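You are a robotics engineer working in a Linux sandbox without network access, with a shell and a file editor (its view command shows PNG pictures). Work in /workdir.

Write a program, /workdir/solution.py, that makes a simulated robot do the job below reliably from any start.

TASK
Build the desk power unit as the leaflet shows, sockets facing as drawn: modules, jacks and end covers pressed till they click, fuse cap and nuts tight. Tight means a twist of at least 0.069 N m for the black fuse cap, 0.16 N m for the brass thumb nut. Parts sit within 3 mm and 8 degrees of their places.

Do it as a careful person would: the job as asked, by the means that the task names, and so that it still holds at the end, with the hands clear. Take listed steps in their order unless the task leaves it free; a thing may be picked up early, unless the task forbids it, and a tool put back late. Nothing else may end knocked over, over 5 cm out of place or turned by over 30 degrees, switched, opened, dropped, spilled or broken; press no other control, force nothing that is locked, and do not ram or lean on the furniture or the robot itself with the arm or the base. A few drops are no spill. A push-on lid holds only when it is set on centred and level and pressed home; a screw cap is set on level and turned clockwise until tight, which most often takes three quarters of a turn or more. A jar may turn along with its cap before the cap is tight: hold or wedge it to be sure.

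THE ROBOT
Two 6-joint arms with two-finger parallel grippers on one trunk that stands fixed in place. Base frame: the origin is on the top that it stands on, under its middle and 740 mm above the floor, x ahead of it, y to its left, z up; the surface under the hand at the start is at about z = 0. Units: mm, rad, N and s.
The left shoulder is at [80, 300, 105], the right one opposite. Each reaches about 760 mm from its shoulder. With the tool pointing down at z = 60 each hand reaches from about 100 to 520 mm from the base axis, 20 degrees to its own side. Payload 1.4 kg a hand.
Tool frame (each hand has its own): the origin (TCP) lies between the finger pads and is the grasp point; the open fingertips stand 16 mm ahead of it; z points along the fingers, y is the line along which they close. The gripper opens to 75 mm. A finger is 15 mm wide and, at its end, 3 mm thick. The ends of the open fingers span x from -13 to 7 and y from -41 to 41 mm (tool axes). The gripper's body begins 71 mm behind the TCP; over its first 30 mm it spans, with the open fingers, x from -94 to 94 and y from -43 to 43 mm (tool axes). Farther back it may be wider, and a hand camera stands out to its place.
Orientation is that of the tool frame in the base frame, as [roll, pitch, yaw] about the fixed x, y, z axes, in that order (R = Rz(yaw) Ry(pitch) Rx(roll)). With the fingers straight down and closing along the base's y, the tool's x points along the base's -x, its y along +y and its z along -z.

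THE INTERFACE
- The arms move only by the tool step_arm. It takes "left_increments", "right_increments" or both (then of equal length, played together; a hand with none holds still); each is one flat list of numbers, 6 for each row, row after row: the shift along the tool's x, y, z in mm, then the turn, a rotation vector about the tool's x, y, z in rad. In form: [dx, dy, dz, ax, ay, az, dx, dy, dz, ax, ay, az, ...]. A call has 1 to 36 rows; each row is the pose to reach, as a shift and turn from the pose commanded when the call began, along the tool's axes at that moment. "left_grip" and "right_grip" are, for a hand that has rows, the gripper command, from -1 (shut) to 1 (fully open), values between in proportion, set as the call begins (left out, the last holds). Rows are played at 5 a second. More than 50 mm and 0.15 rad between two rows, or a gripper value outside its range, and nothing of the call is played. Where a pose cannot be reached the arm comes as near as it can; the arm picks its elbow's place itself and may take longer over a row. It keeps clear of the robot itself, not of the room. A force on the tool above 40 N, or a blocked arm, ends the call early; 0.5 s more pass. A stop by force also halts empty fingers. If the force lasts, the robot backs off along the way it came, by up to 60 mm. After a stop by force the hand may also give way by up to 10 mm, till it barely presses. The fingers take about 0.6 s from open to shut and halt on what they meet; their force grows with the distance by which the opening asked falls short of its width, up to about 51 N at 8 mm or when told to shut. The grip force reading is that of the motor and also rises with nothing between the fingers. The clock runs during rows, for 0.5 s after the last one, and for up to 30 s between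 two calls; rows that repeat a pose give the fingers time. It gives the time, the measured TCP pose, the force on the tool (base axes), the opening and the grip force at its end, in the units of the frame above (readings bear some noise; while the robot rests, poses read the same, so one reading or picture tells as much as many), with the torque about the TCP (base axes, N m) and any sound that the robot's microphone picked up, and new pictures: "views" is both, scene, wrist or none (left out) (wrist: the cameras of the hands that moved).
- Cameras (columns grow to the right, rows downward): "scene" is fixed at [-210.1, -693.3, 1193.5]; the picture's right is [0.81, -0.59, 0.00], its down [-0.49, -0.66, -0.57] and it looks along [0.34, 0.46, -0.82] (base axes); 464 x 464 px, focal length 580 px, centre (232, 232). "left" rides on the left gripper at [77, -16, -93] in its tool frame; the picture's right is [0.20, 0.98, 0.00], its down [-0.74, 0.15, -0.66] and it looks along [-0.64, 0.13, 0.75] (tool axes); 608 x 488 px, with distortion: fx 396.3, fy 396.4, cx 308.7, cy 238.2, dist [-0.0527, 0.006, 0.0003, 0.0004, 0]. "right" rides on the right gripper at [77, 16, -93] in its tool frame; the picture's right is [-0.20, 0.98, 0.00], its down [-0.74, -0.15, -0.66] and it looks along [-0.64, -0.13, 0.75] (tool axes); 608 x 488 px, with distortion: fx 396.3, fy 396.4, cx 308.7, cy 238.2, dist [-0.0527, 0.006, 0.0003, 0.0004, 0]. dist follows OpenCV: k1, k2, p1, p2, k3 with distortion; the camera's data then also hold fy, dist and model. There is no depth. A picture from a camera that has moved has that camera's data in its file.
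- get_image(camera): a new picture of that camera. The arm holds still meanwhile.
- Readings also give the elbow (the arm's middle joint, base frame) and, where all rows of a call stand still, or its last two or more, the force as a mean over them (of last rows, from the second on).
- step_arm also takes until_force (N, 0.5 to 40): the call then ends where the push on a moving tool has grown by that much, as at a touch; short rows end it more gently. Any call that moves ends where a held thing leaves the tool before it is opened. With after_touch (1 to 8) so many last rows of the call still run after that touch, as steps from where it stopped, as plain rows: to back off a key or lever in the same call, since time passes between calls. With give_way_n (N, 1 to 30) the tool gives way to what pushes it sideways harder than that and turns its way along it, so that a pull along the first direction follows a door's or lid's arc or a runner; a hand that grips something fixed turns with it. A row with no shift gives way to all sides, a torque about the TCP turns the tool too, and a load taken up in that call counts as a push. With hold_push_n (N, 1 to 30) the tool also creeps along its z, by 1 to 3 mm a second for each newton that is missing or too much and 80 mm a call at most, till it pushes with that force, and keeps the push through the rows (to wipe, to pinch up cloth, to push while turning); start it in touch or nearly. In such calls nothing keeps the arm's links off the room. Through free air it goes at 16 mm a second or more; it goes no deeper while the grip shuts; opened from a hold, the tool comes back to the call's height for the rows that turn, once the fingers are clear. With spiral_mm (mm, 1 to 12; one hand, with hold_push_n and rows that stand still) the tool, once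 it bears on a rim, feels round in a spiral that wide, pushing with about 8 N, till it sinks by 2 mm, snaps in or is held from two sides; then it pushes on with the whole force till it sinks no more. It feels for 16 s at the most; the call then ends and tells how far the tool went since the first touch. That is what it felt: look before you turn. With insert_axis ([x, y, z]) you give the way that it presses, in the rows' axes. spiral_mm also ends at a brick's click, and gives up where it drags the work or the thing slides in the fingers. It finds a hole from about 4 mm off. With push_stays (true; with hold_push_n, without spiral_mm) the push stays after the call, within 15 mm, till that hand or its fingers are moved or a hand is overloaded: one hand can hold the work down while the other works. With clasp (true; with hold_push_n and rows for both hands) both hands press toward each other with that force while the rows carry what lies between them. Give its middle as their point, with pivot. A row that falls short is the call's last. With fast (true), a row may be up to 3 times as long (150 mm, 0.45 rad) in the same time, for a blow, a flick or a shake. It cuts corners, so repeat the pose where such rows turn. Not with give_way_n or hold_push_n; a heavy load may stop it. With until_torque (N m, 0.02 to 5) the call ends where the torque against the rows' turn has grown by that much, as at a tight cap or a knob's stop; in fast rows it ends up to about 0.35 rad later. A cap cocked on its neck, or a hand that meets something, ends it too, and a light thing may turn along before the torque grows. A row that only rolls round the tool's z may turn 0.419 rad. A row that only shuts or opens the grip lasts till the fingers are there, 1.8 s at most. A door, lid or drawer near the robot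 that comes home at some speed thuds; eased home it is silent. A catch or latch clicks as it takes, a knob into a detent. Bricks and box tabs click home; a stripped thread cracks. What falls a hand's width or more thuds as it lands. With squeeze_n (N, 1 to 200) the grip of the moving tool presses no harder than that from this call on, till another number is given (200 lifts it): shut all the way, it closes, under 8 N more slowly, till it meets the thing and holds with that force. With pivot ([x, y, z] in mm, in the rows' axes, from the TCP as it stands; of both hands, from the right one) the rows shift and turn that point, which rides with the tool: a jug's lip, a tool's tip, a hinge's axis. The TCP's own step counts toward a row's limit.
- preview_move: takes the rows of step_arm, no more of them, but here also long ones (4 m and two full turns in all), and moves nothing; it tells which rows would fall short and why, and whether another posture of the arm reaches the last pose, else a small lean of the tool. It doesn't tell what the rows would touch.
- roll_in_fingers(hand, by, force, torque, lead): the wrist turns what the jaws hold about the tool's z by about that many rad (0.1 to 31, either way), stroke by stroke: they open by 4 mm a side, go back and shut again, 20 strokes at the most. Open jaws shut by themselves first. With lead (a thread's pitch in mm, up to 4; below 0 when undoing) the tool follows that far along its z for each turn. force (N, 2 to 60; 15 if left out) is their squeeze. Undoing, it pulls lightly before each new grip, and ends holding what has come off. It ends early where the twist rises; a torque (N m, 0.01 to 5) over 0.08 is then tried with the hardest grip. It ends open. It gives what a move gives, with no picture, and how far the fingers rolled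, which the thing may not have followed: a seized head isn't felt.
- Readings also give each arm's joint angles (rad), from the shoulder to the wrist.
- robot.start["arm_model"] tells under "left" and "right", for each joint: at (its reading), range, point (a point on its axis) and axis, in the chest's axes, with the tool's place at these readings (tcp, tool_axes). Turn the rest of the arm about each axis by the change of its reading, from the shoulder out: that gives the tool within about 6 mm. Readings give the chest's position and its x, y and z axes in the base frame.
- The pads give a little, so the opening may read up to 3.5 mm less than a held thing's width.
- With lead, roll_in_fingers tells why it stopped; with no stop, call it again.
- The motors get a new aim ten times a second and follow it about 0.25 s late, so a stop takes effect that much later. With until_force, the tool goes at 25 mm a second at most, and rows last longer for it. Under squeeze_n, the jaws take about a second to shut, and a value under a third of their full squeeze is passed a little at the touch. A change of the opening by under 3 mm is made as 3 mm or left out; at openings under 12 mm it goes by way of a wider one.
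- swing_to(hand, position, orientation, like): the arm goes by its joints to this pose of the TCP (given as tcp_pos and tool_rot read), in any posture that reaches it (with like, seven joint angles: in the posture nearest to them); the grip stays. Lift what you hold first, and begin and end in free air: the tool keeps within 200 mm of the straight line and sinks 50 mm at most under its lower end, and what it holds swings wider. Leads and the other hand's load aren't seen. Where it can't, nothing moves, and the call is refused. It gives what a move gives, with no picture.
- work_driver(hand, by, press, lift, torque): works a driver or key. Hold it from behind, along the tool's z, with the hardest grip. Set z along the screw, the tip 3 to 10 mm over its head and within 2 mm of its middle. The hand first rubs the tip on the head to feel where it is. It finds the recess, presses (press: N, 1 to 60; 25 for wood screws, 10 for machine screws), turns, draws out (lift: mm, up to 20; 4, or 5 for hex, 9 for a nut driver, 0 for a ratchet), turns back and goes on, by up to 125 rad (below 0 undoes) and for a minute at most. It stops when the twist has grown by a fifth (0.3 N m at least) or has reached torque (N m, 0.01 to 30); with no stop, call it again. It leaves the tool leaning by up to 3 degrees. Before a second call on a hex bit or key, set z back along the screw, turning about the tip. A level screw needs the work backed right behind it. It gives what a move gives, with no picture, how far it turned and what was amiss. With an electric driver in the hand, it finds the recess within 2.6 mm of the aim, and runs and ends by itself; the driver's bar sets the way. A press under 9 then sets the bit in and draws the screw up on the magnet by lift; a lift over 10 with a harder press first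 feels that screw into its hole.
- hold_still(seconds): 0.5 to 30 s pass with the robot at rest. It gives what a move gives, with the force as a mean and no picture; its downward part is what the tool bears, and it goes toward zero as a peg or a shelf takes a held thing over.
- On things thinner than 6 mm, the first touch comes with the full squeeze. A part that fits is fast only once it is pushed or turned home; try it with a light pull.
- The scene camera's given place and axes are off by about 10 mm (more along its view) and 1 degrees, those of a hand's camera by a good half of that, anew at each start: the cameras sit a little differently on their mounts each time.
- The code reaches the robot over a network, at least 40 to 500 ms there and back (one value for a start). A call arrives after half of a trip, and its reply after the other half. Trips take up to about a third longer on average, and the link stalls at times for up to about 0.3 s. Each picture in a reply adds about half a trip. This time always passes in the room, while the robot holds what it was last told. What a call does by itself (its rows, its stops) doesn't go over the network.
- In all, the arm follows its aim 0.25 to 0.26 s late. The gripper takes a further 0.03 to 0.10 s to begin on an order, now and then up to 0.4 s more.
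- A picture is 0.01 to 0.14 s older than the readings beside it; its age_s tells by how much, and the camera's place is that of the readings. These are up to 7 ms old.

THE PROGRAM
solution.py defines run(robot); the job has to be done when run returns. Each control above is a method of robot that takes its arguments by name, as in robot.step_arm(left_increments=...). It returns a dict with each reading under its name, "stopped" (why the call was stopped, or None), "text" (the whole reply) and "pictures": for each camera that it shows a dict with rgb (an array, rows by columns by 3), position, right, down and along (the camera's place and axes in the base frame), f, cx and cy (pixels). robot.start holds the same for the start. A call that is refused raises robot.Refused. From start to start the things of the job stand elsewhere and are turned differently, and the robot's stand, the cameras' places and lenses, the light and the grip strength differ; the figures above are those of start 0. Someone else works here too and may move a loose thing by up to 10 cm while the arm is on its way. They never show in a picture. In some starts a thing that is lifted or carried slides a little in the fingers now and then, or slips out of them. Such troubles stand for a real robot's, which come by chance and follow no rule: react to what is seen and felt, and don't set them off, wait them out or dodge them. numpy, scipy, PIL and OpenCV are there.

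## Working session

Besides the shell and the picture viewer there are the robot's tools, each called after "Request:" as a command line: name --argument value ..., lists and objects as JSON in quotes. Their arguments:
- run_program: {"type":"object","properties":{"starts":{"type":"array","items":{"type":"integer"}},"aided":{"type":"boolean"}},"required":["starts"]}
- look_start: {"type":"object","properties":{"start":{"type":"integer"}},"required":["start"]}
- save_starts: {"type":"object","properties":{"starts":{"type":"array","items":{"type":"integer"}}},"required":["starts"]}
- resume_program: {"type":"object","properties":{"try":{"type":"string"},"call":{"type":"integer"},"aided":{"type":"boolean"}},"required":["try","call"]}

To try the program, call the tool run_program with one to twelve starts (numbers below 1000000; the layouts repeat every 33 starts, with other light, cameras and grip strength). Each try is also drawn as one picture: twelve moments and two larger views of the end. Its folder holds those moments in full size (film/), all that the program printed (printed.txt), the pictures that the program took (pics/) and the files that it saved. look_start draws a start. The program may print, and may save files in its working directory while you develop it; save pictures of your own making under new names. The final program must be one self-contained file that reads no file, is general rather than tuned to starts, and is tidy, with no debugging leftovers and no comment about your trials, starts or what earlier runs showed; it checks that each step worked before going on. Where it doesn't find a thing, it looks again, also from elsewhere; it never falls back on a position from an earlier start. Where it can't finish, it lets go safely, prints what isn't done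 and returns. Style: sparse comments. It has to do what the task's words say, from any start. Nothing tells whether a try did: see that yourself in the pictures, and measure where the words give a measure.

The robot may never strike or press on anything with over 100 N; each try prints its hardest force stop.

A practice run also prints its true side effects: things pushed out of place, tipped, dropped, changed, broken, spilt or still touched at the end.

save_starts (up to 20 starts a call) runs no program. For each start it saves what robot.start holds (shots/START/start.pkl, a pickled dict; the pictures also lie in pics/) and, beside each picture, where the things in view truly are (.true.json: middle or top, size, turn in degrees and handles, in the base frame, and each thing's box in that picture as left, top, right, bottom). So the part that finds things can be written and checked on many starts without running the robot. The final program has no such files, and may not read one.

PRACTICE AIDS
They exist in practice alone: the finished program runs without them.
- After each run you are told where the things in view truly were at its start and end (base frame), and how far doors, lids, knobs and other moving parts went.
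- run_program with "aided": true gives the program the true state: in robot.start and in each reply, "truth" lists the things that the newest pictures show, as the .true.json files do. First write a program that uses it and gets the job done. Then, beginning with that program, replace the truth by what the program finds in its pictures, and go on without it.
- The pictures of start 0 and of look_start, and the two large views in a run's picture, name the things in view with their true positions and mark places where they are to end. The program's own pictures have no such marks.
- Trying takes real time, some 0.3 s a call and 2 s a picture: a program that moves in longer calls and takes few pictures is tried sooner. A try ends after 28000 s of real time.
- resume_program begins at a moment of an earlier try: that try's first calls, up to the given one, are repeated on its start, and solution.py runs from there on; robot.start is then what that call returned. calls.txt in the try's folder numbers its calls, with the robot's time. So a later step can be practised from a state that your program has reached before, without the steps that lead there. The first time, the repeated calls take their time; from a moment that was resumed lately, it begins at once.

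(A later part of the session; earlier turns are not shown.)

Request:
run_program --starts '[21,22,23,24,26,27,29,31,32,0]'

```text
start 21: the program ran to its end; ended at 1434 s after 484 calls; force stops 0; side effects: none; picture: runs/048_start21/film.png
truly, at the start (base frame, mm): cartridge fuse middle [437.0, -325.0, 21.0], turned -85.0 degrees; fascia frame middle [385.0, -60.0, 9.0], turned -91.0 degrees; black switch module middle [463.0, 6.0, 11.0], turned 19.0 degrees; yellow fuse module middle [174.0, 312.0, 23.0], turned -84.0 degrees; white socket module middle [237.0, 359.0, 20.0], turned -96.0 degrees; white socket module middle [381.0, 245.0, 20.0], turned 133.0 degrees; white socket module middle [327.0, 325.0, 20.0], turned -80.0 degrees; red socket module middle [461.0, 219.0, 20.0], turned -43.0 degrees; grey charger module middle [552.0, 346.0, 11.0], turned -11.0 degrees; black data module middle [126.0, -74.0, 20.0], turned -112.0 degrees; blue number module middle [243.0, -359.0, 11.0], turned 70.0 degrees; blue data jack middle [638.0, -216.0, 7.0], turned -18.0 degrees; green data jack middle [242.0, -437.0, 7.0], turned 57.0 degrees; orange data jack middle [537.0, -525.0, 7.0], turned -149.0 degrees; purple data jack middle [458.0, -216.0, 7.0], turned 136.0 degrees; black fuse cap middle [513.0, -356.0, 10.0], turned 159.0 degrees
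truly, at the end (base frame, mm): 
solution.py:2067: RuntimeWarning: invalid value encountered in multiply
  top = above - UP * body.shape.cast(apply(inv(body.pose), above), -body.pose[2:3, :3])[0]
solution.py:2068: RuntimeWarning: invalid value encountered in matmul
  tools = np.array([pose(DOWN, top) @ spin @ turn(*tilt) @ shift(-1, 0, -TIP) for spin in spins(24)
ValueError('Found zero norm quaternions in `quat`.')

start 22: the program ran to its end; ended at 434 s after 120 calls; force stops 0; side effects: pu socket1 is still touched; picture: runs/048_start22/film.png
truly, at the start (base frame, mm): cartridge fuse middle [477.0, -304.0, 21.0], turned -124.0 degrees; fascia frame middle [389.0, -52.0, 9.0], turned -90.0 degrees; black switch module middle [182.0, 168.0, 22.0], turned -70.0 degrees; white socket module middle [296.0, 395.0, 20.0], turned -86.0 degrees; white socket module middle [380.0, 218.0, 20.0], turned -69.0 degrees; white socket module middle [449.0, 252.0, 20.0], turned -88.0 degrees; red socket module middle [471.0, 34.0, 20.0], turned -41.0 degrees; grey charger module middle [491.0, 398.0, 11.0], turned 123.0 degrees; black data module middle [192.0, -356.0, 20.0], turned 141.0 degrees; blue number module middle [481.0, -507.0, 11.0], turned 170.0 degrees; blue data jack middle [559.0, -322.0, 7.0], turned -151.0 degrees; green data jack middle [137.0, -94.0, 7.0], turned -109.0 degrees; orange data jack middle [458.0, -141.0, 7.0], turned 71.0 degrees; purple data jack middle [329.0, -372.0, 7.0], turned -144.0 degrees; black fuse cap middle [275.0, -320.0, 10.0], turned 4.0 degrees; brass thumb nut middle [467.0, -237.0, 7.0], turned -88.0 degrees
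truly, at the end (base frame, mm): fascia frame middle [389.0, -52.0, 9.0], turned -90.0 degrees; black switch module middle [284.0, 117.0, 28.0], turned -91.0 degrees; yellow fuse module middle [284.0, 94.0, 29.0], turned -90.0 degrees; white socket module middle [263.0, 307.0, 109.0], turned 0.0 degrees; white socket module middle [294.0, 254.0, 20.0], turned -68.0 degrees; white socket module middle [464.0, 266.0, 20.0], turned -88.0 degrees; red socket module middle [471.0, 34.0, 20.0], turned -41.0 degrees; grey charger module middle [491.0, 398.0, 11.0], turned 123.0 degrees; black data module middle [192.0, -356.0, 20.0], turned 141.0 degrees; blue number module middle [481.0, -507.0, 11.0], turned 170.0 degrees; blue data jack middle [559.0, -322.0, 7.0], turned -151.0 degrees; green data jack middle [137.0, -94.0, 7.0], turned -109.0 degrees; orange data jack middle [458.0, -141.0, 7.0], turned 71.0 degrees; purple data jack middle [329.0, -372.0, 7.0], turned -144.0 degrees; black fuse cap middle [275.0, -320.0, 10.0], turned 4.0 degrees; brass thumb nut middle [467.0, -237.0, 7.0], turned -88.0 degrees

start 23: the program ran to its end; ended at 2484 s after 899 calls; force stops 0; side effects: none; picture: runs/048_start23/film.png
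truly, at the start (base frame, mm): cartridge fuse middle [356.0, -231.0, 21.0], turned -103.0 degrees; fascia frame middle [397.0, 35.0, 9.0], turned 92.0 degrees; black switch module middle [258.0, 455.0, 22.0], turned -99.0 degrees; yellow fuse module middle [215.0, 535.0, 23.0], turned -85.0 degrees; white socket module middle [251.0, 616.0, 20.0], turned -63.0 degrees; white socket module middle [446.0, 401.0, 20.0], turned -118.0 degrees; white socket module middle [367.0, 492.0, 20.0], turned -94.0 degrees; red socket module middle [425.0, 329.0, 20.0], turned 79.0 degrees; black data module middle [508.0, -276.0, 20.0], turned -73.0 degrees; blue number module middle [81.0, -115.0, 11.0], turned 43.0 degrees; blue data jack middle [223.0, -140.0, 7.0], turned 133.0 degrees; green data jack middle [479.0, -50.0, 7.0], turned 108.0 degrees; orange data jack middle [323.0, -351.0, 7.0], turned -101.0 degrees; black fuse cap middle [431.0, -244.0, 10.0], turned 150.0 degrees; brass thumb nut middle [475.0, 8.0, 7.0], turned 89.0 degrees; black end cover middle [515.0, 487.0, 9.0], turned 96.0 degrees
truly, at the end (base frame, mm): fascia frame middle [283.0, 147.0, 37.0], turned 90.0 degrees; yellow fuse module middle [284.0, 294.0, 29.0], turned 89.0 degrees; white socket module middle [283.0, 170.0, 26.0], turned -90.0 degrees; white socket module middle [284.0, 215.0, 26.0], turned -91.0 degrees; white socket module middle [284.0, 260.0, 26.0], turned -91.0 degrees; red socket module middle [283.0, 125.0, 26.0], turned -91.0 degrees; grey charger module middle [283.0, 91.0, 26.0], turned -91.0 degrees; black data module middle [283.0, 35.0, 26.0], turned -90.0 degrees; blue number module middle [283.0, -21.0, 26.0], turned -90.0 degrees; blue data jack middle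 [283.0, 66.0, 42.0], turned -90.0 degrees; green data jack middle [283.0, 45.0, 42.0], turned -88.0 degrees; orange data jack middle [283.0, 24.0, 42.0], turned 90.0 degrees; purple data jack middle [283.0, 3.0, 42.0], turned 91.0 degrees; black fuse cap middle [284.0, 294.0, 56.0], turned 174.0 degrees; brass thumb nut middle [284.0, 345.0, 52.0], turned 8.0 degrees; black end cover middle [283.0, -75.0, 26.0], turned -90.0 degrees

start 24: the program ran to its end; ended at 2700 s after 969 calls; force stops 0; side effects: none; picture: runs/048_start24/film.png
truly, at the start (base frame, mm): cartridge fuse middle [435.0, -259.0, 21.0], turned -92.0 degrees; fascia frame middle [385.0, 55.0, 9.0], turned -93.0 degrees; black switch module middle [111.0, 66.0, 11.0], turned 93.0 degrees; yellow fuse module middle [266.0, 332.0, 23.0], turned -98.0 degrees; white socket module middle [155.0, 498.0, 20.0], turned 166.0 degrees; white socket module middle [413.0, 309.0, 20.0], turned -3.0 degrees; white socket module middle [339.0, 392.0, 20.0], turned -60.0 degrees; red socket module middle [487.0, 271.0, 20.0], turned -99.0 degrees; black data module middle [351.0, -406.0, 20.0], turned 60.0 degrees; blue number module middle [71.0, -110.0, 11.0], turned -98.0 degrees; blue data jack middle [449.0, -323.0, 7.0], turned -139.0 degrees; green data jack middle [501.0, -303.0, 7.0], turned 141.0 degrees; orange data jack middle [501.0, -363.0, 7.0], turned 13.0 degrees; purple data jack middle [278.0, -281.0, 7.0], turned 71.0 degrees; black fuse cap middle [283.0, -327.0, 10.0], turned 164.0 degrees; brass thumb nut middle [488.0, 194.0, 7.0], turned 178.0 degrees
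truly, at the end (base frame, mm): fascia frame middle [282.0, 49.0, 37.0], turned -90.0 degrees; black switch module middle [281.0, 217.0, 28.0], turned 90.0 degrees; yellow fuse module middle [281.0, 194.0, 29.0], turned -91.0 degrees; white socket module middle [282.0, 70.0, 26.0], turned -90.0 degrees; white socket module middle [282.0, 115.0, 26.0], turned -90.0 degrees; white socket module middle [282.0, 160.0, 26.0], turned -90.0 degrees; blue number module middle [283.0, -121.0, 26.0], turned -89.0 degrees; black fuse cap middle [281.0, 194.0, 56.0], turned -8.0 degrees; brass thumb nut middle [281.0, 245.0, 52.0], turned 152.0 degrees; black end cover middle [284.0, -175.0, 26.0], turned 90.0 degrees; brass thumb nut middle [284.0, -150.0, 52.0], turned 14.0 degrees; black end cover middle [281.0, 271.0, 26.0], turned 90.0 degrees; drilled wooden block middle [435.0, -258.0, 8.0], turned -91.0 degrees; power unit housing middle [282.0, 48.0, 27.0], turned -90.0 degrees; green plug middle [310.0, -598.0, 6.0], turned -90.0 degrees; green patch lead middle [188.0, -615.0, 3.0]

start 26: the program ran to its end; ended at 2932 s after 861 calls; force stops 0; side effects: pu fuse cap on the floor; picture: runs/048_start26/film.png
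truly, at the start (base frame, mm): cartridge fuse middle [447.0, -144.0, 21.0], turned -86.0 degrees; fascia frame middle [381.0, 115.0, 9.0], turned -91.0 degrees; black switch module middle [473.0, 321.0, 11.0], turned -120.0 degrees; yellow fuse module middle [222.0, 423.0, 23.0], turned -104.0 degrees; white socket module middle [194.0, 617.0, 20.0], turned -76.0 degrees; white socket module middle [429.0, 408.0, 20.0], turned 90.0 degrees; white socket module middle [352.0, 541.0, 20.0], turned -68.0 degrees; red socket module middle [474.0, 245.0, 20.0], turned -39.0 degrees; grey charger module middle [395.0, 657.0, 11.0], turned 70.0 degrees; black data module middle [125.0, -42.0, 20.0], turned 79.0 degrees; blue number module middle [202.0, -156.0, 11.0], turned 120.0 degrees; blue data jack middle [253.0, -262.0, 7.0], turned 75.0 degrees; green data jack middle [373.0, -268.0, 7.0], turned 90.0 degrees; orange data jack middle [487.0, -228.0, 7.0], turned -91.0 degrees; purple data jack middle [368.0, -211.0, 7.0], turned -63.0 degrees; black fuse cap middle [512.0, -330.0, 10.0], turned 41.0 degrees
truly, at the end (base frame, mm): cartridge fuse middle [284.0, 294.0, 43.0], turned 90.0 degrees; fascia frame middle [383.0, 115.0, 9.0], turned -92.0 degrees; black switch module middle [284.0, 317.0, 28.0], turned 89.0 degrees; yellow fuse module middle [284.0, 294.0, 29.0], turned 90.0 degrees; white socket module middle [284.0, 171.0, 26.0], turned -91.0 degrees; white socket module middle [284.0, 261.0, 26.0], turned -91.0 degrees; white socket module middle [284.0, 216.0, 26.0], turned -91.0 degrees; red socket module middle [284.0, 126.0, 26.0], turned -91.0 degrees; grey charger module middle [284.0, 92.0, 26.0], turned 89.0 degrees; black data module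 middle [284.0, 35.0, 26.0], turned -90.0 degrees; blue number module middle [284.0, -21.0, 26.0], turned -90.0 degrees; blue data jack middle [284.0, 67.0, 42.0], turned -90.0 degrees; green data jack middle [284.0, 46.0, 42.0], turned -90.0 degrees; orange data jack middle [284.0, 25.0, 42.0], turned 90.0 degrees; purple data jack middle [284.0, 4.0, 42.0], turned 90.0 degrees; black fuse cap middle [-247.0, 616.0, -729.0], turned 166.0 degrees

start 27: the program ran to its end; ended at 1427 s after 520 calls; force stops 0; side effects: none; picture: runs/048_start27/film.png
truly, at the start (base frame, mm): cartridge fuse middle [444.0, -244.0, 21.0], turned -58.0 degrees; fascia frame middle [421.0, 60.0, 9.0], turned -93.0 degrees; black switch module middle [160.0, 101.0, 11.0], turned 154.0 degrees; yellow fuse module middle [168.0, 400.0, 11.0], turned -32.0 degrees; white socket module middle [264.0, 487.0, 20.0], turned -50.0 degrees; white socket module middle [289.0, 344.0, 20.0], turned -106.0 degrees; white socket module middle [373.0, 358.0, 20.0], turned -95.0 degrees; red socket module middle [608.0, 297.0, 20.0], turned -146.0 degrees; grey charger module middle [366.0, 520.0, 11.0], turned 98.0 degrees; black data module middle [182.0, -12.0, 20.0], turned 97.0 degrees; blue number module middle [137.0, -170.0, 11.0], turned 43.0 degrees; blue data jack middle [493.0, -418.0, 7.0], turned 139.0 degrees; green data jack middle [498.0, 30.0, 7.0], turned -86.0 degrees; orange data jack middle [379.0, -295.0, 7.0], turned -161.0 degrees; purple data jack middle [234.0, -334.0, 7.0], turned 93.0 degrees; black fuse cap middle [388.0, -384.0, 10.0], turned -100.0 degrees
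truly, at the end (base frame, mm): cartridge fuse middle [444.0, -244.0, 21.0], turned -58.0 degrees; fascia frame middle [421.0, 60.0, 9.0], turned -93.0 degrees; black switch module middle [284.0, 217.0, 28.0], turned 90.0 degrees; yellow fuse module middle [284.0, 194.0, 29.0], turned 90.0 degrees; white socket module middle [284.0, 71.0, 26.0], turned -91.0 degrees; white socket module middle [284.0, 116.0, 26.0], turned -91.0 degrees; white socket module middle [284.0, 161.0, 26.0], turned -91.0 degrees; red socket module middle [284.0, 25.0, 26.0], turned -91.0 degrees; grey charger module middle [284.0, -8.0, 26.0], turned 89.0 degrees; black data module middle [284.0, -65.0, 26.0], turned -90.0 degrees; blue number module middle [284.0, -121.0, 26.0], turned -89.0 degrees; blue data jack middle [284.0, -33.0, 42.0], turned -91.0 degrees; green data jack middle [284.0, -54.0, 42.0], turned -90.0 degrees; orange data jack middle [284.0, -75.0, 42.0], turned 88.0 degrees; black fuse cap middle [388.0, -384.0, 10.0], turned -100.0 degrees; brass thumb nut middle [332.0, -374.0, 7.0], turned 163.0 degrees
solution.py:2067: RuntimeWarning: invalid value encountered in multiply
  top = above - UP * body.shape.cast(apply(inv(body.pose), above), -body.pose[2:3, :3])[0]
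solution.py:2068: RuntimeWarning: invalid value encountered in matmul
  tools = np.array([pose(DOWN, top) @ spin @ turn(*tilt) @ shift(-1, 0, -TIP) for spin in spins(24)
ValueError('Found zero norm quaternions in `quat`.')

start 29: the program ran to its end; ended at 2511 s after 880 calls; force stops 0; side effects: none; picture: runs/048_start29/film.png
truly, at the start (base frame, mm): cartridge fuse middle [472.0, -31.0, 21.0], turned -96.0 degrees; fascia frame middle [391.0, 67.0, 9.0], turned -93.0 degrees; black switch module middle [480.0, 244.0, 11.0], turned -124.0 degrees; yellow fuse module middle [315.0, 432.0, 11.0], turned -133.0 degrees; white socket module middle [157.0, 489.0, 20.0], turned -174.0 degrees; white socket module middle [404.0, 399.0, 20.0], turned -99.0 degrees; white socket module middle [347.0, 532.0, 20.0], turned -54.0 degrees; black data module middle [323.0, -372.0, 20.0], turned -107.0 degrees; blue number module middle [572.0, -166.0, 11.0], turned 104.0 degrees; blue data jack middle [293.0, -239.0, 7.0], turned -171.0 degrees; green data jack middle [385.0, -196.0, 7.0], turned -14.0 degrees; orange data jack middle [408.0, -275.0, 7.0], turned -81.0 degrees; purple data jack middle [297.0, -141.0, 7.0], turned -101.0 degrees; black fuse cap middle [500.0, -207.0, 10.0], turned 152.0 degrees; brass thumb nut middle [473.0, 177.0, 7.0], turned 158.0 degrees; black end cover middle [485.0, 485.0, 9.0], turned 2.0 degrees
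truly, at the end (base frame, mm): fascia frame middle [284.0, 149.0, 37.0], turned 90.0 degrees; black switch module middle [284.0, 317.0, 28.0], turned 89.0 degrees; yellow fuse module middle [284.0, 294.0, 29.0], turned 89.0 degrees; white socket module middle [284.0, 215.0, 26.0], turned -90.0 degrees; white socket module middle [284.0, 260.0, 26.0], turned -90.0 degrees; white socket module middle [284.0, 170.0, 26.0], turned -91.0 degrees; red socket module middle [284.0, 125.0, 26.0], turned -90.0 degrees; grey charger module middle [284.0, 92.0, 26.0], turned -91.0 degrees; black data module middle [284.0, 35.0, 26.0], turned -90.0 degrees; blue number module middle [284.0, -21.0, 26.0], turned -89.0 degrees; blue data jack middle [284.0, 67.0, 42.0], turned 90.0 degrees; green data jack middle [284.0, 46.0, 42.0], turned 91.0 degrees; orange data jack middle [284.0, 25.0, 42.0], turned -91.0 degrees; purple data jack middle [284.0, 4.0, 42.0], turned 89.0 degrees; black fuse cap middle [284.0, 294.0, 56.0], turned 151.0 degrees; brass thumb nut middle [284.0, -50.0, 52.0], turned 160.0 degrees

start 31: the program ran to its end; ended at 3341 s after 1145 calls; force stops 0; side effects: none; picture: runs/048_start31/film.png
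truly, at the start (base frame, mm): fascia frame middle [372.0, 42.0, 9.0], turned -92.0 degrees; black switch module middle [145.0, 101.0, 11.0], turned 26.0 degrees; yellow fuse module middle [174.0, 307.0, 23.0], turned -110.0 degrees; white socket module middle [164.0, 389.0, 20.0], turned -74.0 degrees; white socket module middle [267.0, 329.0, 20.0], turned 57.0 degrees; white socket module middle [353.0, 427.0, 20.0], turned -108.0 degrees; red socket module middle [387.0, 332.0, 20.0], turned 127.0 degrees; grey charger module middle [276.0, 438.0, 20.0], turned -97.0 degrees; black data module middle [105.0, -92.0, 20.0], turned -118.0 degrees; blue number module middle [375.0, -315.0, 11.0], turned 132.0 degrees; blue data jack middle [367.0, -211.0, 7.0], turned 169.0 degrees; green data jack middle [206.0, 24.0, 7.0], turned -69.0 degrees; orange data jack middle [322.0, -252.0, 7.0], turned 79.0 degrees; purple data jack middle [487.0, -313.0, 7.0], turned 80.0 degrees; black fuse cap middle [551.0, -337.0, 10.0], turned -48.0 degrees; brass thumb nut middle [590.0, -243.0, 7.0], turned 170.0 degrees
truly, at the end (base frame, mm): fascia frame middle [282.0, 48.0, 37.0], turned -90.0 degrees; black switch module middle [282.0, 216.0, 28.0], turned 90.0 degrees; yellow fuse module middle [282.0, 194.0, 29.0], turned 89.0 degrees; white socket module middle [283.0, 70.0, 26.0], turned -90.0 degrees; white socket module middle [283.0, 160.0, 26.0], turned -90.0 degrees; white socket module middle [283.0, 115.0, 26.0], turned -90.0 degrees; red socket module middle [283.0, 25.0, 26.0], turned -90.0 degrees; grey charger module middle [283.0, -9.0, 26.0], turned 90.0 degrees; black data module middle [283.0, -65.0, 26.0], turned -90.0 degrees; blue number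 module middle [283.0, -121.0, 26.0], turned -90.0 degrees; blue data jack middle [283.0, -34.0, 42.0], turned -90.0 degrees; purple data jack middle [283.0, -97.0, 42.0], turned -89.0 degrees; black fuse cap middle [282.0, 194.0, 56.0], turned -20.0 degrees; brass thumb nut middle [283.0, -150.0, 52.0], turned -132.0 degrees; black end cover middle [282.0, 271.0, 26.0], turned -90.0 degrees; brass thumb nut middle [282.0, 245.0, 52.0], turned 6.0 degrees

start 32: the program ran to its end; ended at 2681 s after 1010 calls; force stops 0; side effects: none; picture: runs/048_start32/film.png
truly, at the start (base frame, mm): cartridge fuse middle [448.0, -211.0, 21.0], turned -110.0 degrees; fascia frame middle [429.0, 90.0, 9.0], turned 104.0 degrees; black switch module middle [170.0, 97.0, 11.0], turned 80.0 degrees; yellow fuse module middle [224.0, 386.0, 23.0], turned -82.0 degrees; white socket module middle [322.0, 345.0, 20.0], turned -85.0 degrees; white socket module middle [311.0, 468.0, 20.0], turned -92.0 degrees; red socket module middle [421.0, 353.0, 20.0], turned -43.0 degrees; grey charger module middle [436.0, 563.0, 11.0], turned 133.0 degrees; black data module middle [306.0, -295.0, 20.0], turned -18.0 degrees; blue number module middle [545.0, -301.0, 11.0], turned 25.0 degrees; blue data jack middle [126.0, -23.0, 7.0], turned -154.0 degrees; green data jack middle [527.0, -164.0, 7.0], turned 4.0 degrees; orange data jack middle [318.0, -224.0, 7.0], turned -106.0 degrees; purple data jack middle [215.0, -406.0, 7.0], turned -17.0 degrees; black fuse cap middle [333.0, -479.0, 10.0], turned 26.0 degrees; brass thumb nut middle [169.0, -479.0, 7.0], turned -141.0 degrees
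truly, at the end (base frame, mm): fascia frame middle [283.0, 47.0, 37.0], turned 90.0 degrees; black switch module middle [282.0, 217.0, 28.0], turned 90.0 degrees; yellow fuse module middle [282.0, 194.0, 29.0], turned -90.0 degrees; white socket module middle [283.0, 70.0, 26.0], turned -90.0 degrees; white socket module middle [282.0, 160.0, 26.0], turned -90.0 degrees; white socket module middle [282.0, 115.0, 26.0], turned -90.0 degrees; red socket module middle [283.0, 25.0, 26.0], turned -90.0 degrees; black data module middle [283.0, -65.0, 26.0], turned -90.0 degrees; green data jack middle [283.0, -55.0, 42.0], turned -90.0 degrees; orange data jack middle [283.0, -76.0, 42.0], turned 89.0 degrees; black fuse cap middle [282.0, 194.0, 56.0], turned 68.0 degrees; brass thumb nut middle [284.0, -150.0, 52.0], turned -47.0 degrees; black end cover middle [284.0, -175.0, 26.0], turned -90.0 degrees; brass thumb nut middle [282.0, 245.0, 52.0], turned 152.0 degrees; black end cover middle [282.0, 271.0, 26.0], turned -90.0 degrees; drilled wooden block middle [458.0, -211.0, 8.0], turned -112.0 degrees

start 0: the program ran to its end; ended at 2447 s after 850 calls; force stops 0; side effects: none; picture: runs/048_start0/film.png
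truly, at the start (base frame, mm): cartridge fuse middle [472.0, -238.0, 21.0], turned -91.0 degrees; fascia frame middle [376.0, 0.0, 9.0], turned -91.0 degrees; black switch module middle [479.0, 264.0, 11.0], turned -90.0 degrees; white socket module middle [253.0, 318.0, 20.0], turned -103.0 degrees; white socket module middle [358.0, 303.0, 20.0], turned -104.0 degrees; white socket module middle [345.0, 383.0, 20.0], turned -95.0 degrees; red socket module middle [474.0, 52.0, 20.0], turned -62.0 degrees; grey charger module middle [289.0, 504.0, 11.0], turned 1.0 degrees; black data module middle [315.0, -392.0, 20.0], turned -72.0 degrees; blue number module middle [624.0, -284.0, 11.0], turned 178.0 degrees; blue data jack middle [291.0, -300.0, 7.0], turned -26.0 degrees; green data jack middle [236.0, -412.0, 7.0], turned 172.0 degrees; orange data jack middle [419.0, -474.0, 7.0], turned 120.0 degrees; purple data jack middle [387.0, -279.0, 7.0], turned 28.0 degrees; black fuse cap middle [476.0, -430.0, 10.0], turned -59.0 degrees; brass thumb nut middle [546.0, -319.0, 7.0], turned -98.0 degrees
truly, at the end (base frame, mm): fascia frame middle [283.0, -2.0, 37.0], turned -90.0 degrees; black switch module middle [282.0, 166.0, 28.0], turned 90.0 degrees; yellow fuse module middle [282.0, 144.0, 29.0], turned -91.0 degrees; white socket module middle [282.0, 65.0, 26.0], turned -91.0 degrees; white socket module middle [283.0, 20.0, 26.0], turned -90.0 degrees; white socket module middle [282.0, 110.0, 26.0], turned -91.0 degrees; red socket module middle [283.0, -25.0, 26.0], turned -90.0 degrees; grey charger module middle [283.0, -59.0, 26.0], turned 90.0 degrees; black data module middle [283.0, -115.0, 26.0], turned -90.0 degrees; blue number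 module middle [283.0, -171.0, 26.0], turned -89.0 degrees; blue data jack middle [283.0, -84.0, 42.0], turned -89.0 degrees; green data jack middle [283.0, -105.0, 42.0], turned -89.0 degrees; orange data jack middle [283.0, -126.0, 42.0], turned -91.0 degrees; purple data jack middle [283.0, -147.0, 42.0], turned -89.0 degrees; black fuse cap middle [282.0, 144.0, 56.0], turned -75.0 degrees; brass thumb nut middle [284.0, -200.0, 52.0], turned 141.0 degrees
```

```bash
cd /workdir; for r in 21 22 27 26; do echo "=== $r"; grep -E "^####|forced drop|PROBE|trying again|DRAG|GIVING|END|Error|inspect.*False" runs/048_start$r/trace.txt | grep -v "held thing left" | awk '/^####/{h=$0;next}{if(h){print h};h="";print}' | cut -c1-150 | uniq -c | sed 's/^ *1 //' | head -48; done; tail -5 runs/048_start22/trace.txt | cut -c1-200
```

```text
=== 21
#### STEP 0 switch module
  36 PROBE fuse module 0s
leant: forced drop at [259. 177.  96.] 15 23
trying again: a move was refused: row 1 steps farther than a row can; nothing moved
#### STEP 5 red socket
leant: forced drop at [313. -53.  85.] 10 13
  167 PROBE red socket 15s (array([385., -50.,  29.]), array([ 0.89, -0.45,  0.09]), np.float64(1.26))
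#### STEP 8 number module
leant: forced drop at [ 333. -328.   87.] 3 8
trying again: a move was refused: row 1 steps farther than a row can; nothing moved
#### STEP 12 purple jack
leant: forced drop at [ 266. -321.   87.] 8 18
#### STEP 14 fuse cap
leant: forced drop at [307.  82.  84.] 14 16
trying again: the right hand fell short
  454 PROBE fuse cap 0s
  454 inspect fuse cap False [0. 0. 0. 0. 0. 0.] thumb nut 1.2
  456 PROBE fuse cap 0s
  458 PROBE fuse cap 0s
  460 PROBE fuse cap 1s
  462 PROBE fuse cap 0s
  465 PROBE fuse cap 0s
  465 inspect fuse cap False [0. 0. 0. 0. 0. 0.] thumb nut 1.2
trying again: no hand can bring the fuse cap to its place
  468 PROBE fuse cap 0s
  470 PROBE fuse cap 0s
  470 inspect fuse cap False [0. 0. 0. 0. 0. 0.] thumb nut 1.2
  472 PROBE fuse cap 0s
  474 PROBE fuse cap 0s
  474 inspect fuse cap False [0. 0. 0. 0. 0. 0.] thumb nut 1.2
  477 PROBE fuse cap 0s
  479 PROBE fuse cap 0s
 DRAG fuse cap [324. 104.  10.]
END built 14 t=1433.8
ValueError: Found zero norm quaternions in `quat`.
=== 22
#### STEP 2 white socket
leant: forced drop at [283.  55.  84.] 11 13
  73 PROBE white socket 18s (array([285.,  55.,  49.]), array([0.55, 0.45, 0.7 ]), np.float64(0.92))
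trying again: no hand can bring the white socket to its place
 DRAG white socket [378. 217.  20.]
trying again: no hand can bring the white socket to its place
 DRAG white socket [350. 244.  20.]
trying again: no hand can bring the white socket to its place
 DRAG white socket [319. 242.  20.]
trying again: no hand can bring the white socket to its place
 DRAG white socket [448. 251.  20.]
trying again: no hand can bring the white socket to its place
 DRAG white socket [395. 197.  20.]
trying again: no hand can bring the white socket to its place
 DRAG white socket [414. 246.  20.]
trying again: no hand can bring the white socket to its place
 DRAG white socket [456. 261.  20.]
trying again: no hand can bring the white socket to its place
 DRAG white socket [507. 285.  20.]
trying again: no hand can bring the white socket to its place
trying again: the white socket has shifted in the fingers
GIVING UP the left arm has no free way
END built 2 t=433.7
=== 27
#### STEP 0 switch module
      3 trying again: the right hand fell short
  64 PROBE switch module 11s (array([219.,  78.,   9.]), array([-1.  , -0.  , -0.02]), np.float64(1.04))
  64 inspect switch module False [0. 0. 0. 0. 0. 0.] switch module 1.04
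#### STEP 1 fuse module
leant: forced drop at [249. 211.  92.] 16 22
trying again: a move was refused: row 1 steps farther than a row can; nothing moved
#### STEP 6 charger module
leant: forced drop at [299.  11.  87.] 23 26
trying again: a move was refused: row 1 steps farther than a row can; nothing moved
#### STEP 8 number module
leant: forced drop at [ 270. -120.   86.] 12 15
trying again: a move was refused: row 1 steps farther than a row can; nothing moved
#### STEP 9 blue jack
  327 inspect blue jack False [ 0.   -0.   -0.01 -0.    0.    0.  ] blue jack 1.19
#### STEP 10 green jack
leant: forced drop at [343.  30.  97.] 21 26
  385 inspect green jack False [-0.06  0.9   0.    0.    0.    0.78] green jack 1.31
  412 inspect green jack False [-0.   -0.03  0.    0.    0.    0.13] green jack 1.21
#### STEP 12 purple jack
trying again: stopped in row 3 (right hand): the force on the tool changed by as much as was asked (hand on the robot's body); the commanded pose now 
 DRAG purple jack [140. -61.   7.]
END built 12 t=1426.5
ValueError: Found zero norm quaternions in `quat`.
=== 26
#### STEP 1 fuse module
leant: forced drop at [275. 313.  87.] 21 25
  96 PROBE fuse module 15s (array([274., 259.,  33.]), array([-0.52, -0.85,  0.08]), np.float64(1.21))
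trying again: no hand can bring the fuse module to its place
  98 PROBE fuse module 22s (array([274., 259.,  33.]), array([0.51, 0.85, 0.09]), np.float64(1.28))
 DRAG fuse module [274. 259.  33.]
trying again: no hand can bring the fuse module to its place
  103 PROBE fuse module 16s (array([279., 259.,  32.]), array([0.81, 0.57, 0.11]), np.float64(1.25))
 DRAG fuse module [279. 259.  32.]
trying again: no hand can bring the fuse module to its place
  108 PROBE fuse module 20s (array([276., 259.,  33.]), array([-0.63, -0.77,  0.1 ]), np.float64(1.31))
 DRAG fuse module [276. 259.  33.]
trying again: no hand can bring the fuse module to its place
  113 PROBE fuse module 0s
#### STEP 2 white socket
  156 PROBE white socket 5s (array([465., 405.,  75.]), array([-0.82,  0.34,  0.47]), np.float64(0.92))
  156 inspect white socket False [0. 0. 0. 0. 0. 0.] white socket 0.92
leant: forced drop at [300. 300.  91.] 10 13
#### STEP 4 white socket
  218 PROBE white socket 5s
  218 inspect white socket False [0. 0. 0. 0. 0. 0.] fuse cap 1.29
  220 PROBE white socket 9s
  222 PROBE white socket 9s
  224 PROBE white socket 14s
  226 PROBE white socket 16s
  228 PROBE white socket 12s
  230 PROBE white socket 15s (array([336., 307.,  29.]), array([ 0.01, -0.75,  0.66]), np.float64(1.19))
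#### STEP 7 data module
leant: forced drop at [282.  35.  84.] 28 30
  336 PROBE data module 20s (array([282.,  36.,  39.]), array([0.  , 0.04, 1.  ]), np.float64(1.18))
#### STEP 12 purple jack
leant: forced drop at [265.  -6.  84.] 5 7
#### STEP 14 fuse cap
leant: forced drop at [299. 242.  92.] 15 19
trying again: the left hand fell short
  597 PROBE fuse cap 0s
  599 PROBE fuse cap 0s
  601 PROBE fuse cap 1s
  605 PROBE fuse cap 0s
  605 inspect fuse cap False [0. 0. 0. 0. 0. 0.] end cover 1.18
  607 PROBE fuse cap 0s
  610 PROBE fuse cap 0s
  610 inspect fuse cap False [0. 0. 0. 0. 0. 0.] end cover 1.18
  612 PROBE fuse cap 0s
  614 PROBE fuse cap 0s
  618 PROBE fuse cap 3s
  618 inspect fuse cap False [0. 0. 0. 0. 0. 0.] end cover 1.18
  620 PROBE fuse cap 5s
  117 wait () {'views': 'wrist'} moved [ 0.1 -0.1  0.1] gap 47.8 36.6 F [1.6, 0.5, -1.3]
GIVING UP the left arm has no free way
  118 travel l [260. 300. 121.] miss [0.5 0.4 0.8]
  120 glide [262.4 300.3 130. ] miss [ 1.1 -0.  -0. ] [0. 0. 0.] F [0.2, -0.6, -0.6]
END built 2 t=433.7
```

```bash
cd /workdir && sed -n '/^#### STEP 2 /,/^#### STEP 3 /p' runs/048_start26/trace.txt | grep -vE "glide|wait" | cut -c1-170 | head -16; echo; tail -32 runs/048_start22/trace.txt | grep -v "^  *\[" | cut -c1-150; cat tmp/pic.py; cd tmp; python3 - <<'E'
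import cv2,numpy as np,glob
def f(r,n):
    g=sorted(glob.glob(f'/workdir/runs/048_start{r}/v*.jpg'),key=lambda p:abs(int(p.split('/v')[-1][:-4])-n));return cv2.imread(g[0])
ims=[f(26,156),f(26,218),f(21,454),f(21,465),f(22,110),f(22,114)]
cv2.imwrite('m.png',cv2.resize(np.vstack([np.hstack(ims[:3]),np.hstack(ims[3:])]),None,fx=.8,fy=.8,interpolation=cv2.INTER_AREA))
E
```

```text
#### STEP 2 white socket
 take white socket at [353. 542.  20.] up 1.0 left tilt 0 w 45 cost 0.0 via []
  156 travel l [353. 541.  82.] miss [-0.1 -0.6  2. ]
  156 look l slack [-1.  -0.1  0.6 -0.  -0.4  0.1] unit 0.87 [282.  149.4 -90. ]
  156 PROBE white socket 5s (array([465., 405.,  75.]), array([-0.82,  0.34,  0.47]), np.float64(0.92))
  156 inspect white socket False [0. 0. 0. 0. 0. 0.] white socket 0.92
 take white socket at [191. 618.  20.] up 1.0 left tilt -8 w 45 cost 0.3 via []
  157 travel l [191. 617.  81.] miss [ 0.  -0.1  0.2]
  157 look l slack [ 0.1  0.8 -0.4  0.2 -0.5 -0.1] unit 0.00 [282.  149.4 -90. ]
  157 inspect white socket True [-0. -0.  0.  0.  0. -0.] white socket 1.27
  160 load gap -0.3 sup 0.84 moved [ 0.62  0.62 -0.15 -0.03 -0.22 -0.14]
== checkpoint 161 before drop t=586.0 cpu=126 mem=321
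leant: forced drop at [300. 300.  91.] 10 13
trying again: the held thing left the tool
  165 travel l [348. 430. 144.] miss [-0.2 -0.5  0.4]
  165 REVISE +white socket[285. 619.  20.]

  101 glide [462.8 265.3  99.6] miss [ 0.6 -0.8 -1. ] [-0.1 -0.   0. ] F [0.9, 0.0, -0.6]
trying again: no hand can bring the white socket to its place
  102 travel l [428. 269. 130.] miss [ 1.1 -0.1 -0. ]
  102 REVISE +white socket[456. 261.  20.]
 DRAG white socket [456. 261.  20.]
  103 travel l [457. 260.  82.] miss [0.5 0.5 1. ]
  104 glide [504.1 282.9  55.7] miss [-8.2 -0.3  4.8] [0.3 1.3 0.6] F [-5.7, -1.4, 4.1]
  105 glide [504.7 282.2  99.5] miss [ 0.6 -0.7 -1.1] [-0.2 -0.1 -0.1] F [1.5, 0.5, -0.4]
trying again: no hand can bring the white socket to its place
  106 travel l [401. 237. 178.] miss [-0.2 -0.6 -2.2]
  106 REVISE +white socket[507. 285.  20.]
 DRAG white socket [507. 285.  20.]
  107 travel l [508. 286.  83.] miss [0.9 1.8 2.5]
  108 glide [461.7 264.9  55.4] miss [11.1  4.2  4.5] [ 1.7 -2.8 -0.9] F [5.3, 0.5, 8.4]
  109 glide [461.7 264.5 100. ] miss [-0.  -0.4 -0.4] [ 0.4  0.2 -0.3] F [-2.3, -0.4, -1.6]
trying again: no hand can bring the white socket to its place
  110 travel l [382. 240. 157.] miss [ 0.  -1.5 -1.5]
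  110 REVISE +white socket[464. 268.  20.]
 take white socket at [285.  54.  49.] up 0.7 left tilt -27 w 45 cost 3.3 via []
  111 travel l [276.  64. 105.] miss [-0.3  1.1  0.3]
  111 look l slack [ 0.4  0.6 -1.7  0.2  0.3 -0. ] unit 0.94 [283.7 -53.1 -89.7]
  111 inspect white socket True [-0.69  0.43 -0.25  0.68  1.18 -0.42] white socket 1.22
  112 glide [275.   64.5  62.2] miss [-0.8  0.4 -0.1] [-0.1  0.2 -0. ] F [-0.1, 0.5, 1.0]
  113 wait (5, 0) {'squeeze_n': 45} moved [0.1 0.6 2. ] gap 48.0 37.8 F [-4.2, 2.8, 8.4]
  114 glide [274.3  65.2 108.1] miss [-0.8  0.1 -1.2] [ 0.3  0.2 -0.1] F [-0.3, 0.5, -0.8]
trying again: the white socket has shifted in the fingers
  116 glide [273.3  65.5 131.3] miss [-0.5  0.2 -0.9] [ 0.1  0.1 -0.1] F [1.0, -1.8, -0.4]
  117 wait () {'views': 'wrist'} moved [ 0.1 -0.1  0.1] gap 47.8 36.6 F [1.6, 0.5, -1.3]
GIVING UP the left arm has no free way
  118 travel l [260. 300. 121.] miss [0.5 0.4 0.8]
  120 glide [262.4 300.3 130. ] miss [ 1.1 -0.  -0. ] [0. 0. 0.] F [0.2, -0.6, -0.6]
END built 2 t=433.7
# tmp/pic.py run cols scale crop n n n ... (wrist pictures of calls, upright)
import sys,pickle,cv2,numpy as np
run,c,k,crop,*ns=sys.argv[1:];ns=[int(n) for n in ns];c=int(c);k=float(k);x0,y0,x1,y1=eval(crop) if crop!='-' else (0,0,608,488);P={}
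with open(f'/workdir/runs/{run}/log.pkl','rb') as f:
    try:
        while True:
            e=pickle.load(f)
            if e[0] in ns and e[3]['pictures']: P[e[0]]=cv2.imdecode(list(e[3]['pictures'].values())[-1]['rgb'],1)
    except EOFError: pass
ims=[]
for n in ns:
    if n not in P: print('no picture',n); continue
    im=(255*np.clip(P[n][::-1,::-1,::-1]/230,0,1)**.6).astype(np.uint8)[y0:y1,x0:x1];im=cv2.resize(im,None,fx=k,fy=k,interpolation=cv2.INTER_CUBIC if k>1 else cv2.INTER_AREA);cv2.putText(im,str(n),(4,18),0,.6,(0,255,255),1);ims.append(im)
while len(ims)%c: ims.append(ims[0]*0)
cv2.imwrite('/workdir/tmp/m.png',np.vstack([np.hstack(ims[i:i+c]) for i in range(0,len(ims),c)]))
```

View /workdir/tmp/m.png

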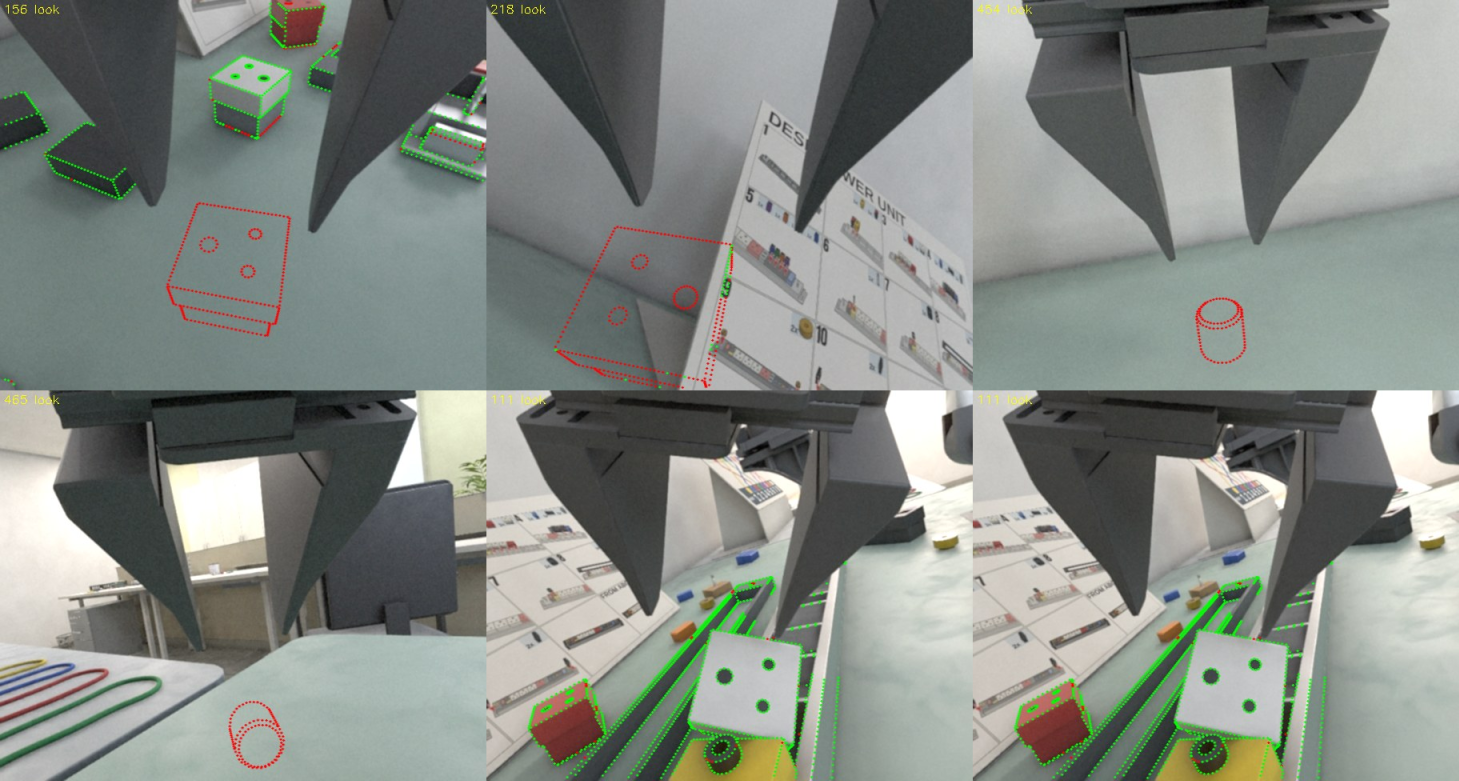

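```bash
cd /workdir && tail -12 runs/048_start22/trace.txt | cut -c1-220; tail -8 runs/048_start22/calls.txt | cut -c1-260; sed -n '/def step/,/^$/p;/def raised/,/^$/p;/def aim/,/^$/p' src/40_arm.py; python3 tmp/pic.py 048_start22 3 .8 - 111 114 117
```

```text
  111 look l slack [ 0.4  0.6 -1.7  0.2  0.3 -0. ] unit 0.94 [283.7 -53.1 -89.7]
  111 inspect white socket True [-0.69  0.43 -0.25  0.68  1.18 -0.42] white socket 1.22
  112 glide [275.   64.5  62.2] miss [-0.8  0.4 -0.1] [-0.1  0.2 -0. ] F [-0.1, 0.5, 1.0]
  113 wait (5, 0) {'squeeze_n': 45} moved [0.1 0.6 2. ] gap 48.0 37.8 F [-4.2, 2.8, 8.4]
  114 glide [274.3  65.2 108.1] miss [-0.8  0.1 -1.2] [ 0.3  0.2 -0.1] F [-0.3, 0.5, -0.8]
trying again: the white socket has shifted in the fingers
  116 glide [273.3  65.5 131.3] miss [-0.5  0.2 -0.9] [ 0.1  0.1 -0.1] F [1.0, -1.8, -0.4]
  117 wait () {'views': 'wrist'} moved [ 0.1 -0.1  0.1] gap 47.8 36.6 F [1.6, 0.5, -1.3]
GIVING UP the left arm has no free way
  118 travel l [260. 300. 121.] miss [0.5 0.4 0.8]
  120 glide [262.4 300.3 130. ] miss [ 1.1 -0.  -0. ] [0. 0. 0.] F [0.2, -0.6, -0.6]
END built 2 t=433.7
113 412.1 s step_arm
114 414.0 s step_arm
115 418.7 s step_arm
116 420.5 s step_arm
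117 421.4 s step_arm
118 431.2 s step_arm
119 432.4 s step_arm
120 433.7 s step_arm
    def step(self, rows, gap=None, **options):
        """Plays each arm's rows, which are poses as the motors read them. Returns why it stopped early, if it did."""
        for arm, poses in rows.items():
            options[arm.side + '_increments'] = np.concatenate([to_twist(inv(arm.command) @ M) for M in poses]).tolist()
            if gap is not None:
                options[arm.side + '_grip'] = float(np.clip(2 * gap / OPEN - 1, -1, 1))
                arm.shut = gap == 0
        try:
            self.reply = self.robot.step_arm(**options)
        except self.robot.Refused as refusal:
            raise Failed(f'a move was refused: {refusal}') from None
        self.clicks += bool(re.search('heard:.*(snap|click)', self.reply['text']))
        for arm, poses in rows.items():
            arm.command = arm.read if re.search('commanded pose (is )?now|out of reach', self.reply['text']) else poses[-1]
            if 'out of reach' in self.reply['text'] and apart(arm.read, poses[-1], 100) > 8:
                return f'the {arm.side} hand fell short'
        return self.reply['stopped']

    def aim(self, tool):
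        """The reading at which the tool truly has this pose."""
        read = forward(self.side, self.solve(tool)[0])
        for _ in range(2):
            read = read @ inv(self.truly(read)) @ tool
        return read

    def raised(self, tool, height):
        """The pose that much higher, away from the shoulder, and leaning outward as far as the arm's reach demands."""
        out = (tool[:3, 3] - BASES[self.side]) * (1, 1, 0)
        spot = tool[:3, 3] + UP * max(height, 0) + unit(out) * max(min(height - 20, 170 - norm(out)), 0)
        leans = Rotation.from_rotvec(np.outer(np.arange(0, 50, 2) * DEG, np.cross(unit(out), UP))).as_matrix()
        tools = np.array([pose(lean @ tool[:3, :3], spot) for lean in leans])
        return tools[np.argmax(np.minimum(self.solve(tools)[1], 0.02))]
```

```bash
cd /workdir && for r in 23 24 29 31 32 0; do echo "=== $r"; grep -E "^####|forced drop|PROBE.*array|trying again|DRAG|GIVING|END|Error" runs/048_start$r/trace.txt | grep -v "held thing left\|was refused" | awk '/^####/{h=$0;next}{if(h){print h};h="";print}' | sed 's/array//g; s/np.float64//; s/leant: forced//; s/#### STEP//; s/trying again//; s/  */ /g' | cut -c1-90 | uniq -c | sed 's/^ *1 //' | tr '\n' '|' | cut -c1-1900; echo; done; echo; sed -n '/^#### STEP 14/,$p' runs/048_start21/trace.txt | grep -E "REVISE|take|drop" | cut -c1-150
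```

```text
=== 23
 4 white socket| drop at [346. 268. 86.] 11 16| 6 charger module| drop at [283. 93. 86.] 13 15| 175 PROBE charger module 12s (([286., 92., 37.]), ([0. , 0.51, 0.86]), (1.07))| 8 number module| drop at [301. 1. 86.] 31 34| 256 PROBE number module 14s (([298., 0., 66.]), ([-0. , -0.02, 1. ]), (1.18))| 9 blue jack| drop at [273. 55. 86.] 6 8| 297 PROBE blue jack 12s (([272., 54., 61.]), ([ 0., -0., 1.]), (1.18))| 14 fuse cap| drop at [231. 7. 93.] 5 18| 15 fascia frame| drop at [361. 71. 100.] 3 7| 519 PROBE fascia frame 23s (([356., 67., 9.]), ([ 0.01, -0. , 1. ]), (1.3))| 17 thumb nut| drop at [285. -59. 84.] 36 38| 19 end cover| drop at [291. -67. 87.] 31 33| 837 PROBE end cover 6s (([225., -78., 20.]), ([-1. , -0.01, -0.1 ]), (1.32))|END built 20 t=2483.7|

=== 24
 1 fuse module| drop at [282. 275. 90.] 3 7| 4 white socket| drop at [317. 198. 94.] 27 36| 6 charger module| drop at [283. -4. 84.] 24 26| 11 orange jack| drop at [265. -76. 84.] 5 7| 447 PROBE orange jack 12s (([266., -78., 62.]), ([0. , 0.01, 1. ]), (1.32))| 14 fuse cap| drop at [268. 92. 96.] 9 15| 550 PROBE fuse cap 13s (([264., 95., 55.]), ([ 0.01, -0. , 1. ]), (1.16))| 15 fascia frame| drop at [388. 56. 62.] 1 6| 17 thumb nut| drop at [ 284. -160. 85.] 29 31| 19 end cover| drop at [ 275. -103. 98.] 10 15|END built 20 t=2700.4|

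=== 29
 1 fuse module| drop at [234. 103. 89.] 4 11| 2 white socket| drop at [308. 287. 90.] 8 11| 145 PROBE white socket 26s (([349., 285., 26.]), ([-0.01, -0.85, 0.53]), (1.17))| 6 charger module| drop at [272. 441. 86.] 4 15| 12 purple jack| drop at [342. 91. 87.] 13 17| 14 fuse cap| drop at [229. 9. 92.] 5 18| 15 fascia frame| drop at [329. 114. 93.] 4 7| 594 PROBE fascia frame 22s (([284., 169., 16.]), ([-0.09, 0.04, 1. ]), (0.36))|: no hand can bring the fascia frame to its place| 17 thumb nut| drop at [308. 2. 84.] 18 25| 18 end cover| drop at [284. 381. 85.] 13 15| 19 end cover|END built 20 t=2510.7|

=== 31
 0 switch module| drop at [287. 224. 90.] 20 23| 65 PROBE switch module 10s (([396., 339., -21.]), ([0.04, 0.22, 0.97]), (0.81))|: no hand can bring the switch module to its place| 83 PROBE switch module 13s (([388., 333., -11.]), ([ 0.98, -0.14, 0.11]), (0.31))|: no hand can bring the switch module to its place|      2 : the switch module is nowhere to be seen| 141 PROBE switch module 13s (([283., 174., 38.]), ([-1. , 0.06, -0.02]), (1.04))|: the right arm has no free way| 6 charger module| drop at [333. 58. 90.] 21 26| 305 PROBE charger module 9s (([376., 35., 14.]), ([-0.89, -0.01, -0.45]), (0.8))| 8 number module| drop at [ 285. -136. 82.] 23 27| 391 PROBE number module 7s (([371., -35., 14.]), ([0.85, 0. , 0.53]), (1.25))| 11 orange jack| drop at [192. -70. 84.] 3 7| 14 fuse cap| drop at [276. 112. 94.] 10 15| 665 PROBE fuse cap 11s (([272., 111., 57.]), ([-0.26, 0.17, 0.95]), (0.88))| 15 fascia frame| drop at [334. 39. 90.] 3 6| 717 PROBE fascia frame 15s (([356., 34., 12.]), ([0.03, 0.1 , 1. ]), (1.23))|: the fascia frame does not go in| 16 thumb nut| drop at [268. 71. 98.] 8 17| 834 PROBE thumb nut 10s (([266., 70., 54.]), ([-0.04, -0. , 1. ]), (1.24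))| 18 end cover| drop at [332. 285. 105.] 7 10| 1031 PROBE end cover 7s (([374., 267., 9.]), ([1. , 0. , 0.01]), (1.2))| 19 end cover|END built 20 t=3341.3|

=== 32
 2 white socket| drop at [283. 159. 84.] 7 9| 95 PROBE white socket 26s (([279., 161., 38.]), ([-0.01, 0.49, 0.87]), (1.3))|: stopped in row 5 (left hand): the force on the tool changed by as much as was asked; the| 102 PROBE white socket 29s (([281., 161., 40.]), ([-0. , 0.53, 0.85]), (1.32))| 4 white socket| drop at [305. 147. 91.] 11 15| 8 number module| drop at [ 319. -163. 89.] 18 26|: the right hand does not get down to the number module| 9 blue jack| drop at [340. 55. 91.] 12 16| 14 fuse cap| drop at [285. 183. 89.] 13 15| 570 PROBE fuse cap 9s (([281., 170., 55.]), ([0. , 0.04, 1. ]), (0.97))|: the fuse cap hangs askew| 15 fascia frame| drop at [380. 64. 89.] 3 7| 662 PROBE fascia frame 19s (([372., 62., 10.]), ([-0. , -0.01, 1. ]), (1.22))| 16 thumb nut| drop at [271. 95. 99.] 9 17| 19 end cover| drop at [ 281. -129. 93.] 11 15|END built 20 t=2681.2|

=== 0
 1 fuse module|: stopped in row 6 (left hand): the force on the tool changed by as much as was asked; the| 3 white socket| drop at [289. 265. 96.] 5 12| 4 white socket| drop at [284. 18. 85.] 9 11| 151 PROBE white socket 34s (([283., 20., 40.]), ([-0.04, -0.07, 1. ]), (1.35))| 7 data module| drop at [ 284. -114. 83.] 9 11| 240 PROBE data module 17s (([ 283., -115., 38.]), ([-0.01, -0.02, 1. ]), (1.15))| 11 orange jack| drop at [ 323. -237. 87.] 6 11| 14 fuse cap| drop at [270. 89. 88.] 10 14| 15 fascia frame| drop at [367. 9. 96.] 2 7| 16 thumb nut| drop at [284. 183. 88.] 13 15| 574 PROBE thumb nut 5s (([286., 179., 54.]), ([0.24, 0.33, 0.91]), (1.32))| 19 end cover| drop at [ 253. -156. 89.] 11 18|END built 20 t=2447.4|


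 take fuse cap at [ 513. -357.   10.] up 1.0 right tilt 0 w 21 cost 0.9 via []
== checkpoint 446 before drop t=1295.2 cpu=158 mem=317
leant: forced drop at [307.  82.  84.] 14 16
 take fuse cap at [ 636. -355.   10.] up 1.0 right tilt -30 w 21 cost 1.4 via [[140.0, -60.0]]
  463 REVISE +fuse cap[ 139. -581.   10.]
 take fuse cap at [ 139. -581.   10.] up 0.0 right tilt -45 w 21 cost 2.1 via [[140.0, -60.0]]
  466 REVISE +fuse cap[   2. -617.   10.]
  469 REVISE +fuse cap[ 277. -356.   10.]
 take fuse cap at [ 277. -356.   10.] up 0.0 right tilt -0 w 21 cost 4.9 via [[255.0, -448.0], [140.0, -60.0]]
  473 REVISE +fuse cap[ 428. -541.   10.]
 take fuse cap at [ 428. -541.   10.] up 0.0 right tilt 0 w 21 cost 5.0 via [[255.0, -448.0], [140.0, -60.0]]
  480 REVISE +fuse cap[324. 104.  10.]
```

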